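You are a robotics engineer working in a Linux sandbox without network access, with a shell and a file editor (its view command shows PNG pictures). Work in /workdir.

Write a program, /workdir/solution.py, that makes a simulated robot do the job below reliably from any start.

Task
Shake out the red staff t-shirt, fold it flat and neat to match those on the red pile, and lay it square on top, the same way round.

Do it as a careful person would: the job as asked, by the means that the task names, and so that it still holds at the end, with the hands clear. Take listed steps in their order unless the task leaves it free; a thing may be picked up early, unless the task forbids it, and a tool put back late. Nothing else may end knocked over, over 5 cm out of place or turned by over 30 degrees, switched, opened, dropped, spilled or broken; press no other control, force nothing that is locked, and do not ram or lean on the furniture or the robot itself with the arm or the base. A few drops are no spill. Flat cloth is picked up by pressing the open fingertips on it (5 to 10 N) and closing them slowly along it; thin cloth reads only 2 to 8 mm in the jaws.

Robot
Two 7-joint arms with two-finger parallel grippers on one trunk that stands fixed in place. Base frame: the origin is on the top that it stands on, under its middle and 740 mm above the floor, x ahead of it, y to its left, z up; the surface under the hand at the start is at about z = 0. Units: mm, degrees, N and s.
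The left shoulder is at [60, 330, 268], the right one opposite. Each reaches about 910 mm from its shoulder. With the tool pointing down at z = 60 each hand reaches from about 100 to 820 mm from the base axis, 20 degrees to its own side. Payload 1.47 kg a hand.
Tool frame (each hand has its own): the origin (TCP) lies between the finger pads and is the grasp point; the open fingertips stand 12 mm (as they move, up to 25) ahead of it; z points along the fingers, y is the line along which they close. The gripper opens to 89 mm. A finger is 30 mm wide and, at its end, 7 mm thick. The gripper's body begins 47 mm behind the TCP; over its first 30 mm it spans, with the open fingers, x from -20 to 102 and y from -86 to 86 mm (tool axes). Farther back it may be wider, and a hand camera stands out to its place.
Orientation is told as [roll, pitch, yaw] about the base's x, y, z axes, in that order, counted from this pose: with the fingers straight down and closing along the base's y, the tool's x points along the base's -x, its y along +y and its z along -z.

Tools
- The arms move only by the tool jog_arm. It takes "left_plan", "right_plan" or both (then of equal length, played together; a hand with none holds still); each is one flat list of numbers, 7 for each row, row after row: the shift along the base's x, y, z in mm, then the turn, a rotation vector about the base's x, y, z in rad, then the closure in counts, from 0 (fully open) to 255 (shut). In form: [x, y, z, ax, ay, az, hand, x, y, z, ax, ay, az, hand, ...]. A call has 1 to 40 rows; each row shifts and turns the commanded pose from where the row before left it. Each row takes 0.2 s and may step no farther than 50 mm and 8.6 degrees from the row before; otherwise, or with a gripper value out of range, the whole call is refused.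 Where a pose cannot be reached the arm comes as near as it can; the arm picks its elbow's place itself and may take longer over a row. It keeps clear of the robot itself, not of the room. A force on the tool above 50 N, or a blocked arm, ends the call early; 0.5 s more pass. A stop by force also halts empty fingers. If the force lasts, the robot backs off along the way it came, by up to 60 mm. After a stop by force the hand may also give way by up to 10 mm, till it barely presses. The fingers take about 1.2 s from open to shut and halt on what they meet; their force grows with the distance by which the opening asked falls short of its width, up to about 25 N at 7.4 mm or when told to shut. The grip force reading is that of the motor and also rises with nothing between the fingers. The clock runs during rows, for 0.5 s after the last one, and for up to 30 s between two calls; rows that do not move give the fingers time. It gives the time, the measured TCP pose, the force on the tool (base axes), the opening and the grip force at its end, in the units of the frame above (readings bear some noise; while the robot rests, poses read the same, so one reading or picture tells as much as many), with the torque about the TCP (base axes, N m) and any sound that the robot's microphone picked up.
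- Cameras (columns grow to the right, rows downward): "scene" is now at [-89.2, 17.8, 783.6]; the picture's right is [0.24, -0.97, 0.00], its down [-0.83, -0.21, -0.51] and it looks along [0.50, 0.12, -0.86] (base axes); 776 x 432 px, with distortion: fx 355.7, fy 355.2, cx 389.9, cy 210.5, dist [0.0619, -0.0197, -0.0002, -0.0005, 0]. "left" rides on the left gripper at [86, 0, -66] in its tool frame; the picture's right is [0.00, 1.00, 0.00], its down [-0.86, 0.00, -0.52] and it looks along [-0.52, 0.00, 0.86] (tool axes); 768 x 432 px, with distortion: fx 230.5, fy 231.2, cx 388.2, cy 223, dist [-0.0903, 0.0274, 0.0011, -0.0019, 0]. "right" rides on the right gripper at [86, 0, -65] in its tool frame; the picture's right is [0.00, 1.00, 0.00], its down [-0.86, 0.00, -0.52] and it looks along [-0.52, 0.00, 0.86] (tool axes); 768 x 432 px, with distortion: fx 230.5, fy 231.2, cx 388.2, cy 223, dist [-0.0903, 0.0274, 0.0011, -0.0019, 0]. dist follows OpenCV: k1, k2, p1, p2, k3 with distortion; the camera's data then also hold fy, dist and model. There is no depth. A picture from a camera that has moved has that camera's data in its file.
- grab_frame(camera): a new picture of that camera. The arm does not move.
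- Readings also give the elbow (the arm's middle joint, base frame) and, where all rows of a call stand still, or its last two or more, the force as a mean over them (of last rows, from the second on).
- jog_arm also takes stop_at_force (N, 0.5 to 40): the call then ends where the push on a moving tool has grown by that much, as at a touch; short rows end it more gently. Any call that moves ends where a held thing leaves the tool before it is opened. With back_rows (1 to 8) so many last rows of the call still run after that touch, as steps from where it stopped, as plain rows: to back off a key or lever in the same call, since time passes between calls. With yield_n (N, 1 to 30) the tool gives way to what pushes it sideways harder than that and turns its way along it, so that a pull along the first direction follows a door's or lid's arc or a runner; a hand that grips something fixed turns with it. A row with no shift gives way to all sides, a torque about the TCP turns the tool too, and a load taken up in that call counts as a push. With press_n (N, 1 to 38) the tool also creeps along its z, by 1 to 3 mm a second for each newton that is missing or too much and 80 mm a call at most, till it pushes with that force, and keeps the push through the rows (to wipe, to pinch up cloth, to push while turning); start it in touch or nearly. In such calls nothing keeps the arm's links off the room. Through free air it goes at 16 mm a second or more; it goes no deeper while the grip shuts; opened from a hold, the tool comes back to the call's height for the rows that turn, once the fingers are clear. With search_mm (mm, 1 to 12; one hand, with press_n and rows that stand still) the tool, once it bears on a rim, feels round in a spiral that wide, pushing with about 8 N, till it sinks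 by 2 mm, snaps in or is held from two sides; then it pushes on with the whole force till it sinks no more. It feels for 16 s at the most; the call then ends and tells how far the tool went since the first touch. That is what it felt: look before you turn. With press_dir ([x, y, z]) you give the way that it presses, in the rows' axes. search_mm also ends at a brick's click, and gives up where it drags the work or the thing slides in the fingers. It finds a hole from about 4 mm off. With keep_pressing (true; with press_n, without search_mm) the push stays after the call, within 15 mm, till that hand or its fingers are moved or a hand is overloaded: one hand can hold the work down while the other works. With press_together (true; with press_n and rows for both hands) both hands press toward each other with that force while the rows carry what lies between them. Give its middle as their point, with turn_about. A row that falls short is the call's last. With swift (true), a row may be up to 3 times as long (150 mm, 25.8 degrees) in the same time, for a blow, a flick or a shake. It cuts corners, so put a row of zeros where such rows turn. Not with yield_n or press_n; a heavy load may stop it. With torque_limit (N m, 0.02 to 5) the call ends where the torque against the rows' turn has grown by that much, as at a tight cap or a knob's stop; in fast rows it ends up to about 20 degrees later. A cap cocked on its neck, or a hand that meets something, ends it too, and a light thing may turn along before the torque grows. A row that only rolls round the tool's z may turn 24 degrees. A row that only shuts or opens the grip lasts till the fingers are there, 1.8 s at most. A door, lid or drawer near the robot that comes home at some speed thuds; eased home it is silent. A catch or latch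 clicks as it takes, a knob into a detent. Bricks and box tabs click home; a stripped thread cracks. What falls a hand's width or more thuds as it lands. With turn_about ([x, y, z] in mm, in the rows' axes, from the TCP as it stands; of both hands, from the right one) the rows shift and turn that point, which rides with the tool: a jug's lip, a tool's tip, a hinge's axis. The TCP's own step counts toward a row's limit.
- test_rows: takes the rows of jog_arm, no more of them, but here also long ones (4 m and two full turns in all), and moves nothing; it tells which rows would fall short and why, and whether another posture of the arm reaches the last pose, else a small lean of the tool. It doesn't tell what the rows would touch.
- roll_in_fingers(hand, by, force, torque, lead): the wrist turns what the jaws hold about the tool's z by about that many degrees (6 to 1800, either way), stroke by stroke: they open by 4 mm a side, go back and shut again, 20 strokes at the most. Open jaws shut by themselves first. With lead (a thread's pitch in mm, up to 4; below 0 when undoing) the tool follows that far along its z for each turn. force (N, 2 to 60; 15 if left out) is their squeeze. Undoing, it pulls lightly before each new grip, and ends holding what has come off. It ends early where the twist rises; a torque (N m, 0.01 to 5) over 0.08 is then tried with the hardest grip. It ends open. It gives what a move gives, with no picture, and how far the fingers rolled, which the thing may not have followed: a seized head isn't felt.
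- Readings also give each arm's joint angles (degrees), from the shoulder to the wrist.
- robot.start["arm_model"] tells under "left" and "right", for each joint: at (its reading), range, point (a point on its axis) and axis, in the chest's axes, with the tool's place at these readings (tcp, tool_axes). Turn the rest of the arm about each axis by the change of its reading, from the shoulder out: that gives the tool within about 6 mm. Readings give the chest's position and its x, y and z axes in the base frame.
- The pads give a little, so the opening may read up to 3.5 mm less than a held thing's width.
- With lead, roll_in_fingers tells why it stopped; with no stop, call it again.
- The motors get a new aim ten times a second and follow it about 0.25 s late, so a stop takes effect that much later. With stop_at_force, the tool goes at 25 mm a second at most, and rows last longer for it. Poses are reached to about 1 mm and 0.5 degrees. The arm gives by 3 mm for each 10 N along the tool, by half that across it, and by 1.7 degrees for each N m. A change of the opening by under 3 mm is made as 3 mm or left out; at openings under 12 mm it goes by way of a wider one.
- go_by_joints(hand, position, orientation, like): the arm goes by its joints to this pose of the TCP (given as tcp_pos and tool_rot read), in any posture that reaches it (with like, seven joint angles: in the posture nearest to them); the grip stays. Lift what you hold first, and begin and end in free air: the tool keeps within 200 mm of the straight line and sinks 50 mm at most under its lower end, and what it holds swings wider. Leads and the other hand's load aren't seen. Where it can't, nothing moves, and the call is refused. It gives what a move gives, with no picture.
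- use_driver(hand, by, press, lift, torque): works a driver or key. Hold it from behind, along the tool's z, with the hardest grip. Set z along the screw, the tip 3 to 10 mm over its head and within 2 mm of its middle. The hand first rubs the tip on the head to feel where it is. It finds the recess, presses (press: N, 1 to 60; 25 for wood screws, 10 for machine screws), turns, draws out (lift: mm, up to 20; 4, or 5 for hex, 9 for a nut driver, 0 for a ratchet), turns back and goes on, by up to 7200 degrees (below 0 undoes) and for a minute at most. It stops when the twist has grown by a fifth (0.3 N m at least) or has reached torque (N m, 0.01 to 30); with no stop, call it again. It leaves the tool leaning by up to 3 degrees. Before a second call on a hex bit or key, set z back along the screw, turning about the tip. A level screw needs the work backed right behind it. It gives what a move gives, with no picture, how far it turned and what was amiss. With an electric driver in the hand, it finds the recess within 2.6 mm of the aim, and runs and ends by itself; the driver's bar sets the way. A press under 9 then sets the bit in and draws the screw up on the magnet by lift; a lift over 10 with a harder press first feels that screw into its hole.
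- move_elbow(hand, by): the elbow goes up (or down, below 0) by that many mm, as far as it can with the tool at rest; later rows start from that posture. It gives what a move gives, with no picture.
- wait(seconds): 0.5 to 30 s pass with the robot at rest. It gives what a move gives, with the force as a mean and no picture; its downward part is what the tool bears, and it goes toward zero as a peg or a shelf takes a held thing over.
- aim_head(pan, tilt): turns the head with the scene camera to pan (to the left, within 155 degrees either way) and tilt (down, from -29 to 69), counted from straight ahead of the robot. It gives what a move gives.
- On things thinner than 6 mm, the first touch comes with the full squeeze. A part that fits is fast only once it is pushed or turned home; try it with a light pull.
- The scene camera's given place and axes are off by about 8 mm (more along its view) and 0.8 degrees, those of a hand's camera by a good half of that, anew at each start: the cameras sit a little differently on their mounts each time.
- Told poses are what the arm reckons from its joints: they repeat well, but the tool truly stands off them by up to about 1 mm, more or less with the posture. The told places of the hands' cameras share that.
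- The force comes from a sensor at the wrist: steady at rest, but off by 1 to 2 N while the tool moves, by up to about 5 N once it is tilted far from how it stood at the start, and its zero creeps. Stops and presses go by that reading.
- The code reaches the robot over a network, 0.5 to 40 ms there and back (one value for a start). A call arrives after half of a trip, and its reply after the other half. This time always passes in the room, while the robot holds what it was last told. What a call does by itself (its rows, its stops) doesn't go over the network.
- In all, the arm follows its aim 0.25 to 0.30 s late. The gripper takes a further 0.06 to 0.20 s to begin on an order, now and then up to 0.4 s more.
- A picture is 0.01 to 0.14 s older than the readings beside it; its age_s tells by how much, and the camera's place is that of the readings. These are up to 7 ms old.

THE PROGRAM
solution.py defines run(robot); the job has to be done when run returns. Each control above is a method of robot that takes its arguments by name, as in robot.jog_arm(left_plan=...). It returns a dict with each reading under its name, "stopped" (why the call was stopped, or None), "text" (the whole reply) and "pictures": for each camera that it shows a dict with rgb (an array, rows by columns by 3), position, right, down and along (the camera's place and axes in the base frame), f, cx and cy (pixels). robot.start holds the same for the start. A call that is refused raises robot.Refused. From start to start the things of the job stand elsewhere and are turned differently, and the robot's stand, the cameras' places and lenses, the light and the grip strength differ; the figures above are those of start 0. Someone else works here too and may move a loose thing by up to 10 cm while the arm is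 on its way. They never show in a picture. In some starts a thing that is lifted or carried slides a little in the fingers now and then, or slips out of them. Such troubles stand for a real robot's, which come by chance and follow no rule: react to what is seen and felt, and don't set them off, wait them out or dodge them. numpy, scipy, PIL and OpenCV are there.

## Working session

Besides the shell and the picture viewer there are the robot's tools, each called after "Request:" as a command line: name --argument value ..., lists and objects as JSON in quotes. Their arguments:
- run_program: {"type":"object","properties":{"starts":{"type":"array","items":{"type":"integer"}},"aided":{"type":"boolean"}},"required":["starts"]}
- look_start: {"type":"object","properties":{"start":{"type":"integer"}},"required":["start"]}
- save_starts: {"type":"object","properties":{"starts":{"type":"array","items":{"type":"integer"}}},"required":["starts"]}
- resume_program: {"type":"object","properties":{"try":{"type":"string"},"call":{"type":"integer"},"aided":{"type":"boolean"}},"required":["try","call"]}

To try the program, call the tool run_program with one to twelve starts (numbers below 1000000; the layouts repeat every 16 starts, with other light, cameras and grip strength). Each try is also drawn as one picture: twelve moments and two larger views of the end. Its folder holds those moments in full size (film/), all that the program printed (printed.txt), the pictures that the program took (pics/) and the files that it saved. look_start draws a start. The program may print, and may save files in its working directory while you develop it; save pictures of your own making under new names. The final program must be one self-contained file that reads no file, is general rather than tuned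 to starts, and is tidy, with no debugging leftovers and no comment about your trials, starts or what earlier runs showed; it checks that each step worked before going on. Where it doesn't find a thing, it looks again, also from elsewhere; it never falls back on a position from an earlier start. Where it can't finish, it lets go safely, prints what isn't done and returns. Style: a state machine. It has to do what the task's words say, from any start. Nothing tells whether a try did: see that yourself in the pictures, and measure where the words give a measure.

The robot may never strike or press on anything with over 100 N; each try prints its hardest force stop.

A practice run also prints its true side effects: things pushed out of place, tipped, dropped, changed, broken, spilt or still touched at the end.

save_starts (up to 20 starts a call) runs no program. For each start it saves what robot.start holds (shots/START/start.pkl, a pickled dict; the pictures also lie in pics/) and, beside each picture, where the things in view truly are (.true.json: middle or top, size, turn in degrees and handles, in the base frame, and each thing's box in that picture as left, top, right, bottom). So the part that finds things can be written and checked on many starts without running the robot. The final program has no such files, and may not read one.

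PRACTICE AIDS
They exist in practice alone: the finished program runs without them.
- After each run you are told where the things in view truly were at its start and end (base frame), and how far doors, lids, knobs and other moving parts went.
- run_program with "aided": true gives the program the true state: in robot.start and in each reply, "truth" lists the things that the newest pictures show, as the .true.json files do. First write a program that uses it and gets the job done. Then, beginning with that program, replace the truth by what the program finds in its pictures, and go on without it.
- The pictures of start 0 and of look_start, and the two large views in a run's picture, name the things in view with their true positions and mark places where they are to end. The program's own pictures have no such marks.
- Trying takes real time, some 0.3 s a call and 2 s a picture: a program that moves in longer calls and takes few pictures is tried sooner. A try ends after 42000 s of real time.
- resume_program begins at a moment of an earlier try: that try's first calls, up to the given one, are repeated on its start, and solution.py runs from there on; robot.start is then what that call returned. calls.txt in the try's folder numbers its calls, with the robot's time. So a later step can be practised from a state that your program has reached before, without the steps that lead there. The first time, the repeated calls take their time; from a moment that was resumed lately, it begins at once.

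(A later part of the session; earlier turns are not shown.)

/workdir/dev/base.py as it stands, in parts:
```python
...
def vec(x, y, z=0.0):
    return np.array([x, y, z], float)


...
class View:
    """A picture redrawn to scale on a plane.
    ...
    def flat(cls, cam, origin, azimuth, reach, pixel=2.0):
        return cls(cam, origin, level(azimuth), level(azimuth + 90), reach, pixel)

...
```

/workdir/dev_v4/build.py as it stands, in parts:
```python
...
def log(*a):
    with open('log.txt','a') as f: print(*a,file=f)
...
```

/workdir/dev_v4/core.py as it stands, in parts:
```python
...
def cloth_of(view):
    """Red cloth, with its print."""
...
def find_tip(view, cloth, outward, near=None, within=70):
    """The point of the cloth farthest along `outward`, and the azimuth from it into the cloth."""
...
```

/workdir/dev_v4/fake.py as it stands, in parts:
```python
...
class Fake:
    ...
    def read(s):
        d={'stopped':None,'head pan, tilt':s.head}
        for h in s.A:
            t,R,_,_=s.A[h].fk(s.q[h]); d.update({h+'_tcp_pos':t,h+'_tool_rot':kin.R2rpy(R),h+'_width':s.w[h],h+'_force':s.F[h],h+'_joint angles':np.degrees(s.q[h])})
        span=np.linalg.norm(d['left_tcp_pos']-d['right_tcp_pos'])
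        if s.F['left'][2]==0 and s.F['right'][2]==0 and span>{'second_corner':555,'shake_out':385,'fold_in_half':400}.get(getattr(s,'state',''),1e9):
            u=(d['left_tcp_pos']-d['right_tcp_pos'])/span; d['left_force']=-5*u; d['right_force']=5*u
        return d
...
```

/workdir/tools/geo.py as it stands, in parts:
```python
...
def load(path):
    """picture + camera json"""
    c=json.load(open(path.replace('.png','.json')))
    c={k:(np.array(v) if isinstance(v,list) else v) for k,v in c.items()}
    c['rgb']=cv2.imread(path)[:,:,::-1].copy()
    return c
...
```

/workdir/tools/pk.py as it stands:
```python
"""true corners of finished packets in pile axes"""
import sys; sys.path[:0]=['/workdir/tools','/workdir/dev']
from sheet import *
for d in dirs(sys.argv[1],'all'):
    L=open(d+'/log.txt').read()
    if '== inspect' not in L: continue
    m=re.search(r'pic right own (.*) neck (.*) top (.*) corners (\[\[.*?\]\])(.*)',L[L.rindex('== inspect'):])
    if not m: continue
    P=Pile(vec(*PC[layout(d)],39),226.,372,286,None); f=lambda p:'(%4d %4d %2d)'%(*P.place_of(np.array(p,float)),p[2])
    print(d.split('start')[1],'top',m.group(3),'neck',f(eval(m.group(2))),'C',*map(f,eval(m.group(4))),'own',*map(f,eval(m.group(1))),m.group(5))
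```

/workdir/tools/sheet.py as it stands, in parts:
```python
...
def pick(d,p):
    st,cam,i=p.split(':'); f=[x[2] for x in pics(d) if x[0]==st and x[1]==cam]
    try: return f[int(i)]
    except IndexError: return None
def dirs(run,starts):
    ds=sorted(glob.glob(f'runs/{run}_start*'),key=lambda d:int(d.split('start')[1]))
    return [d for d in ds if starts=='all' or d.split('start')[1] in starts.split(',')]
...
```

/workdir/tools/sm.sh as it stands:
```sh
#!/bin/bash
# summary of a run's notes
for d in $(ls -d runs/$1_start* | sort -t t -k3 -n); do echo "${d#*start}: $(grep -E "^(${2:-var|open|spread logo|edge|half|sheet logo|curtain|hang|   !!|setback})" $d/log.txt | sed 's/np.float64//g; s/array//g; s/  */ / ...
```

View /workdir/viz/a.png

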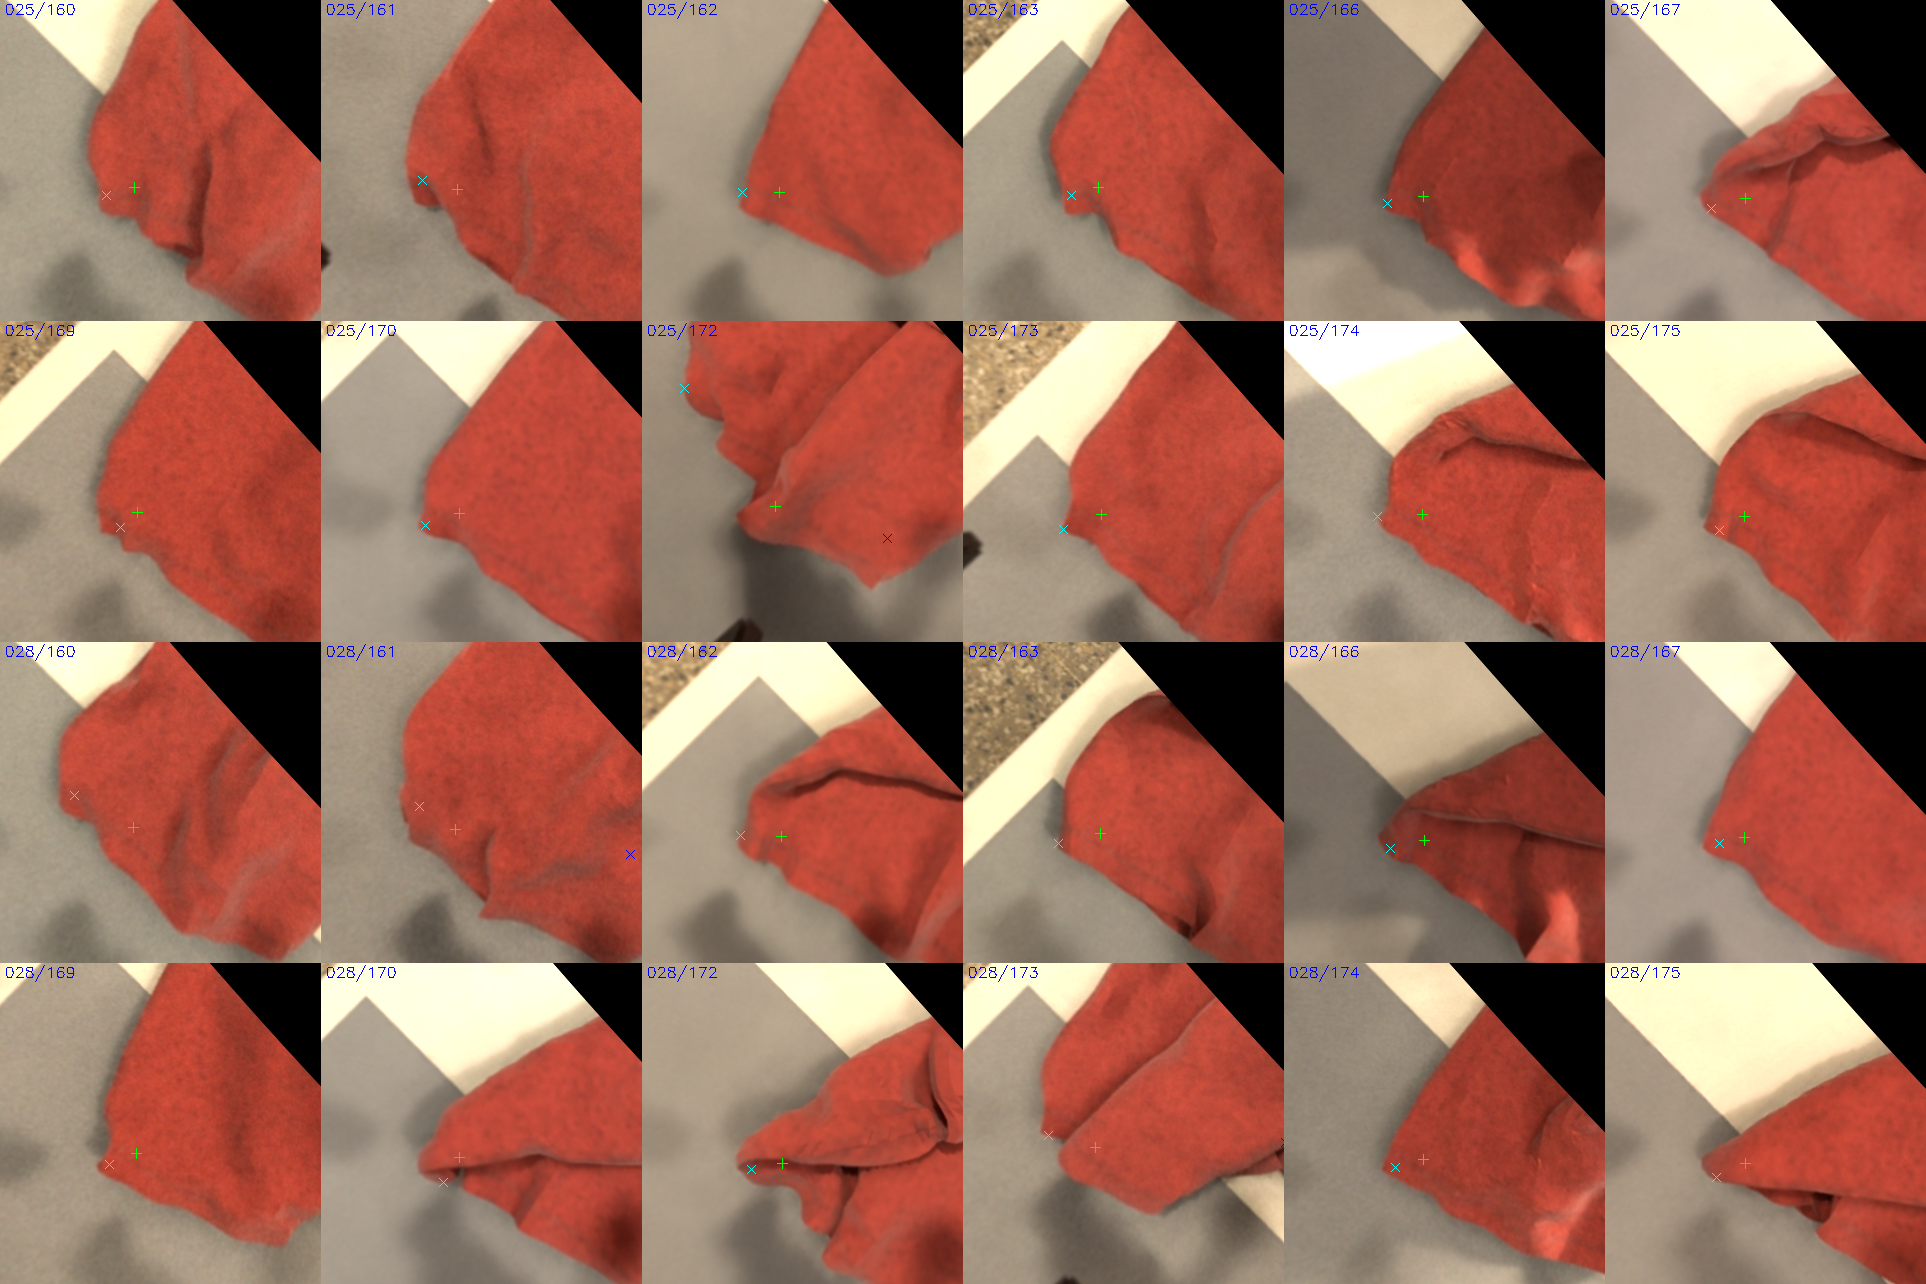

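```bash
cd /workdir && python tools/pk.py 025; python tools/pk.py 028; tools/sm.sh 028 "packet|sheet logo|half|edge"; python tools/sheet.py viz/c.png 5 60 0.9 230,200,10 028 all pat:right:-1
```

```text
160 top 76.0 neck ( 169   10 42) C (-172  132 47) ( 155  137 55) ( 166 -122 57) (-179 -124 63) own ( 127  -64 42) (  99   19 55) (  81  -23 46) (  31   40 40) 
161 top 97.0 neck ( 183   27 41) C (-177  125 49) ( 165  137 43) ( 176 -142 35) (-177 -123 78) own (  28   54 41) (  77   72 53) (  51  -54 58) (  96   23 40) 
162 top 77.0 neck ( 171   12 41) C (-177  134 57) ( 162  137 52) ( 159 -130 51) (-181 -114 69) own ( 126  -49 41) (  93   43 52) (  57  -32 51) (  32   55 40) 
163 top 85.0 neck ( 172   16 41) C (-176  124 62) ( 149  146 40) ( 175 -112 53) (-181 -110 56) own (  28   42 58) (  83   53 57) (  55   67 64) (  57   41 40) 
166 top 88.0 neck ( 176    5 41) C (-174  133 51) ( 162  144 51) ( 166 -120 60) (-176 -114 69) own (  86  -28 45) (  72    0 56) (  79  -33 47) (  21   65 40) 
167 top 81.0 neck ( 167    6 41) C (-173  135 48) ( 162  136 58) ( 158 -133 46) (-185 -105 67) own ( 105  -17 41) (  95   90 47) (  63  -43 58) (  49   48 40) 
169 top 86.0 neck ( 172   10 41) C ( 163  132 65) ( 163 -121 52) (-138 -150 66) (-183  133 59) own (  99  -16 45) (  91   21 52) (  67  -26 52) (  27   71 40) 
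170 top 82.0 neck ( 157   -1 41) C (-167  134 51) ( 144  142 56) ( 147 -119 53) (-185 -111 67) own (  97    3 42) ( 105   69 45) (  57  -26 63) (  56   59 40) 
173 top 86.0 neck ( 161    5 41) C (-174  134 47) ( 151  136 57) ( 152 -135 53) (-182 -115 65) own (  90   -2 41) ( 117   62 44) (  44  -53 50) (  31   39 40) 
174 top 76.0 neck ( 177   16 41) C (-158  138 68) ( 165  130 59) ( 165 -137 55) (-168 -122 58) own ( 142  -41 41) ( 119   28 41) (  48  -30 53) (  64   48 40) 
175 top 82.0 neck ( 178   10 41) C (-162  127 53) ( 164  138 61) ( 172 -141 51) (-166 -124 67) own ( 127  -14 41) ( 129   59 43) (  47  -48 50) (  62   52 40) 
160 top 83.0 neck ( 171    0 41) C (-180  132 57) ( 144  151 58) ( 166 -132 56) (-177 -113 56) own ( 128   -6 41) ( 123   77 41) (  52  -27 52) (  46   60 40) 
161 top 85.0 neck ( 164   24 41) C (-169  133 63) ( 145  143 62) ( 154 -129 55) (-183 -118 64) own ( 103  -19 41) (  92   66 53) (  33   38 50) (  31   34 40) 
162 top 90.0 neck ( 154    1 41) C (-180  135 50) ( 139  138 65) ( 143 -138 47) (-186 -109 84) own ( 107  -22 41) (  84   64 50) (  46  -17 62) (  22   60 40) 
163 top 91.0 neck ( 169   14 41) C ( 145  155 59) ( 164 -119 53) (-167 -130 73) (-176  131 59) own ( 111    1 41) ( 116   86 42) (  53    3 44) (  18   65 40) 
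166 top 77.0 neck ( 166    9 41) C (-177  132 54) ( 145  153 47) ( 159 -123 56) (-186 -119 59) own ( 104   -7 41) ( 126   53 41) (  56  -20 51) (  38   49 40) 
167 top 88.0 neck ( 149   40 41) C (-179  134 52) ( 135  144 61) ( 152 -127 57) (-171 -128 70) own ( 102  -10 41) ( 114  101 52) (  25  -35 50) (  41   43 41) 
169 top 89.0 neck ( 163    7 41) C (-175  132 60) ( 146  140 56) ( 156 -133 42) (-188 -108 67) own ( 100    0 41) ( 111   72 56) (  45    0 47) (  40   76 40) 
170 top 84.0 neck ( 168   24 41) C (-177  141 51) ( 178  104 37) ( 172 -108 57) (-167 -111 60) own (  73   62 41) ( 124   99 42) (  49   66 58) (  75    9 49) 
172 top 89.0 neck ( 165   14 41) C (-177  129 52) ( 147  145 60) ( 159 -127 44) (-186 -112 64) own (  85   24 41) ( 134   87 41) (  40  -36 54) (  63   37 40) 
175 top 88.0 neck ( 160    2 41) C (-172  132 57) ( 143  142 66) ( 157 -126 52) (-188 -112 69) own (  98   -1 41) ( 116   75 44) (  39  -35 62) (  47   24 40) 
160: edge 203;half 215;sheet logo -76 115 ends -180 151;packet [2. 5.] 6 5 overhang 7 logo [ 9. -9.];
161: edge 181;half 188;sheet logo -69 119 ends -188 152;packet [-3. 5.] 16 13 overhang 12 logo [20. -1.];
162: edge 225;half 222;sheet logo -72 124 ends -180 145;packet [-13. 0.] 6 6 overhang 16 logo [ 3. -7.];
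163: edge 214;half 209;sheet logo -69 117 ends -182 144;packet [-1. 3.] 10 9 overhang 8 logo [ 8. -0.];
166: edge 226;half 215;sheet logo -70 116 ends -184 146;packet [-6. 8.] 9 -3 overhang 10 logo [9. 5.];
167: edge 226;half 226;sheet logo -77 118 ends -186 136;packet [-3. 4.] 6 14 overhang 11 logo [11. 0.];
169: edge 234;half 215;sheet logo -66 122 ends -182 148;packet [-5. 5.] 19 -5 overhang 15 logo [13. -5.];
170: edge 161;half 183;sheet logo -68 117 ends -182 148;packet [ 4. 15.] 23 4 overhang 17 logo [15. -3.];
172: edge 223;half 212;sheet logo -63 118 ends -178 156;packet [-5. 9.] 12 -7 overhang 11 logo [ 8. -6.];
173: 
174: 
175: edge 218;half 215;sheet logo -73 111 ends -182 144;packet [-8. 6.] 9 0 overhang 13 logo [11. -6.];
(830, 1805, 3)
```

View /workdir/viz/c.png

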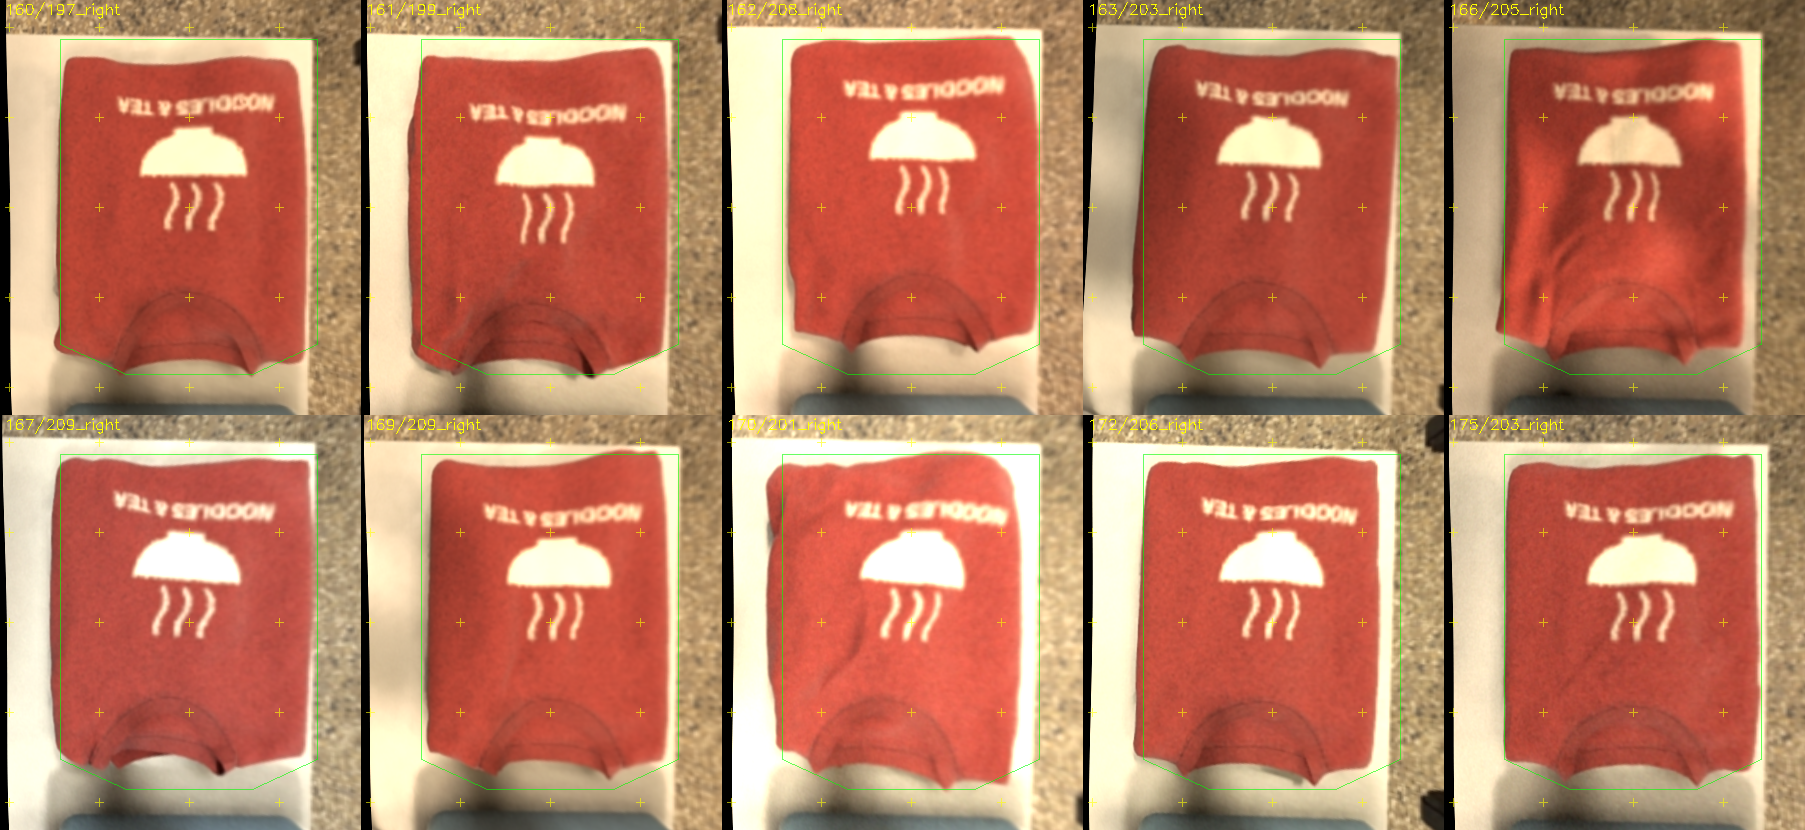

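```bash
cd /workdir && python dev/build.py dev && cat > dev/t8.py <<'E'
import sys; sys.path[:0]=['/workdir/tools','/workdir/dev']
from sheet import *
for run in sys.argv[1:]:
  for d in dirs(run,'all'):
    L=open(d+'/log.txt').read().split('== first_corner')[1].split('== second')[0]
    t0=np.array(re.search(r'trailing \[(.*?)\]',L).group(1).split(),float)
    own=np.array(eval(re.findall(r'pic left own (.*) neck',L)[1]))
    cam=load(pick(d,'first_corner:left:1')); view=View.flat(cam,t0,0,(130,130),1.5); cloth=cloth_of(view)
    A=own[np.argmin(np.linalg.norm(own-vec(220,170,0),axis=1))]
    out=''
    for o in (132,116):
        tip,inw=find_tip(view,cloth,o,t0)
        r=np.linalg.norm(view.points-tip,axis=-1)
        fill=[(cloth&(r<k)).sum()/(r<k).sum() for k in (35,55)]
        out+=' | off %3d inw %4d fill %.2f %.2f'%(np.linalg.norm((tip-A)[:2]),inw,*fill)
    w=re.findall(r'L\[.*?w([\d.]+) R',L)[-2:]
    print(d[5:],out,'w',w)
E
python dev/t8.py 025 028
```

```text
025_start160  | off   7 inw  -54 fill 0.40 0.39 | off   5 inw  -56 fill 0.40 0.38 w ['4.5', '3.9']
025_start161  | off  16 inw  -57 fill 0.43 0.42 | off   7 inw  -66 fill 0.41 0.39 w ['3.7', '3.7']
025_start162  | off  11 inw  -62 fill 0.35 0.32 | off   8 inw  -65 fill 0.33 0.31 w ['3.5', '3.5']
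025_start163  | off   7 inw  -55 fill 0.37 0.38 | off   5 inw  -57 fill 0.39 0.39 w ['4.7', '4.7']
025_start166  | off   4 inw  -68 fill 0.36 0.34 | off   1 inw  -71 fill 0.35 0.34 w ['4.0', '3.6']
025_start167  | off   0 inw  -73 fill 0.38 0.33 | off   4 inw  -78 fill 0.35 0.31 w ['3.7', '3.7']
025_start169  | off   9 inw  -61 fill 0.40 0.37 | off  11 inw  -65 fill 0.39 0.36 w ['3.6', '3.6']
025_start170  | off   1 inw  -63 fill 0.34 0.33 | off   1 inw  -66 fill 0.33 0.32 w ['3.6', '3.6']
025_start172  | off  96 inw  -49 fill 0.33 0.34 | off  92 inw  -51 fill 0.33 0.34 w ['4.1', '4.1']
025_start173  | off   4 inw  -66 fill 0.37 0.36 | off   3 inw  -68 fill 0.36 0.35 w ['4.3', '4.0']
025_start174  | off  10 inw  -65 fill 0.39 0.36 | off   7 inw  -69 fill 0.37 0.34 w ['3.5', '3.5']
025_start175  | off   4 inw  -68 fill 0.36 0.35 | off   6 inw  -70 fill 0.34 0.33 w ['3.2', '3.2']
028_start160  | off  39 inw  -49 fill 0.49 0.49 | off   7 inw  -68 fill 0.40 0.39 w ['4.5', '4.5']
028_start161  | off  28 inw  -53 fill 0.44 0.43 | off  14 inw  -63 fill 0.43 0.41 w ['4.0', '3.7']
028_start162  | off   9 inw  -68 fill 0.36 0.33 | off   6 inw  -71 fill 0.34 0.32 w ['6.3', '3.1']
028_start163  | off   8 inw  -60 fill 0.40 0.37 | off   4 inw  -64 fill 0.38 0.36 w ['3.7', '3.7']
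028_start166  | off   1 inw  -74 fill 0.34 0.29 | off   3 inw  -79 fill 0.31 0.28 w ['3.2', '3.2']
028_start167  | off   6 inw  -69 fill 0.34 0.33 | off   7 inw  -71 fill 0.32 0.32 w ['3.2', '3.2']
028_start169  | off   4 inw  -60 fill 0.35 0.33 | off   4 inw  -62 fill 0.34 0.33 w ['3.6', '3.1']
028_start170  | off  12 inw  -66 fill 0.31 0.28 | off  15 inw  -70 fill 0.30 0.27 w ['4.1', '4.1']
028_start172  | off   2 inw  -77 fill 0.32 0.28 | off   5 inw  -80 fill 0.30 0.26 w ['3.2', '3.2']
028_start173  | off  25 inw  -48 fill 0.43 0.41 | off   7 inw  -61 fill 0.45 0.42 w ['7.1', '6.8']
028_start174  | off   3 inw  -69 fill 0.34 0.32 | off   4 inw  -72 fill 0.33 0.30 w ['3.2', '3.2']
028_start175  | off   4 inw  -78 fill 0.26 0.22 | off   8 inw  -82 fill 0.24 0.21 w ['7.6', '2.8']
```

```bash
cd /workdir && grep -H -B3 '!!' runs/025_*/log.txt runs/028_*/log.txt | grep -E '!!|locked|stop' | cut -c1-260 | head -30; grep -h "pic scene" runs/028_start160/log.txt | head -1; python - <<'E'
import json,glob
f=sorted(glob.glob('/workdir/shots/0/pics/*scene*.true.json'))[0]
for t in json.load(open(f)) if isinstance(json.load(open(f)),list) else json.load(open(f))['things']: print(str(t)[:900])
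E
```

```text
runs/028_start161/log.txt-jog t=150.8 L[549, 234, 84][1, 0, 91] F[0.7, -0.9, -3.0] w2.8 R[823, -50, 106][22, -48, -9] F[-0.3, 2.4, -0.6] w3.1 stopped in row 38 (right hand): the arm was blocked (forearm on something outside); the commanded pose is now the meas
runs/028_start161/log.txt:   !! not arrived
runs/028_start172/log.txt-jog t=150.5 L[546, 244, 83][0, 0, 115] F[1.8, -1.6, 0.0] w3.2 R[836, -69, 101][43, -36, -39] F[-2.0, 1.8, -0.6] w4.1 stopped in row 37 (right hand): the arm was blocked (forearm on something outside); the commanded pose is now the mea
runs/028_start172/log.txt:   !! not arrived
runs/028_start174/log.txt:   !! left hand out of reach, approached as far as the arm can: row 3 (row 3: the arm is stretched; short by 28.0 mm and 0.0 degrees)
  pic scene own [[355, -21, 2], [357, 16, 1], [428, 18, 30], [416, 12, 4]] neck [344, 148, 80] top 142.0 corners [[235, 126, 72], [300, -44, 15], [470, 57, 5], [434, 180, 10]]
{'name': 'red staff t-shirt', 'centre': [350.0, 86.0, 46.0], 'corners': [[235.0, 126.0, 72.0], [300.0, -44.0, 15.0], [470.0, 57.0, 5.0], [434.0, 180.0, 10.0]], 'top_z': 142.0, 'own_corners': [[355.0, -21.0, 2.0], [357.0, 16.0, 1.0], [428.0, 18.0, 30.0], [416.0, 12.0, 4.0]], 'lies_open': 0.12, 'neck': [344.0, 148.0, 80.0], 'box': [359, 178, 456, 256]}
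{'name': 'folded staff t-shirt', 'centre': [538.0, -194.0, 29.0], 'size': [286.0, 372.0, 20.0], 'yaw': 136.0, 'tilt': 0, 'foot_top_z': [20.0, 39.0], 'box': [445, 120, 611, 251]}
{'name': 'folded staff t-shirt', 'centre': [537.0, -201.0, 9.0], 'size': [286.0, 372.0, 20.0], 'yaw': 134.0, 'tilt': 0, 'foot_top_z': [-4.0, 22.0], 'box': [458, 175, 597, 252]}
```

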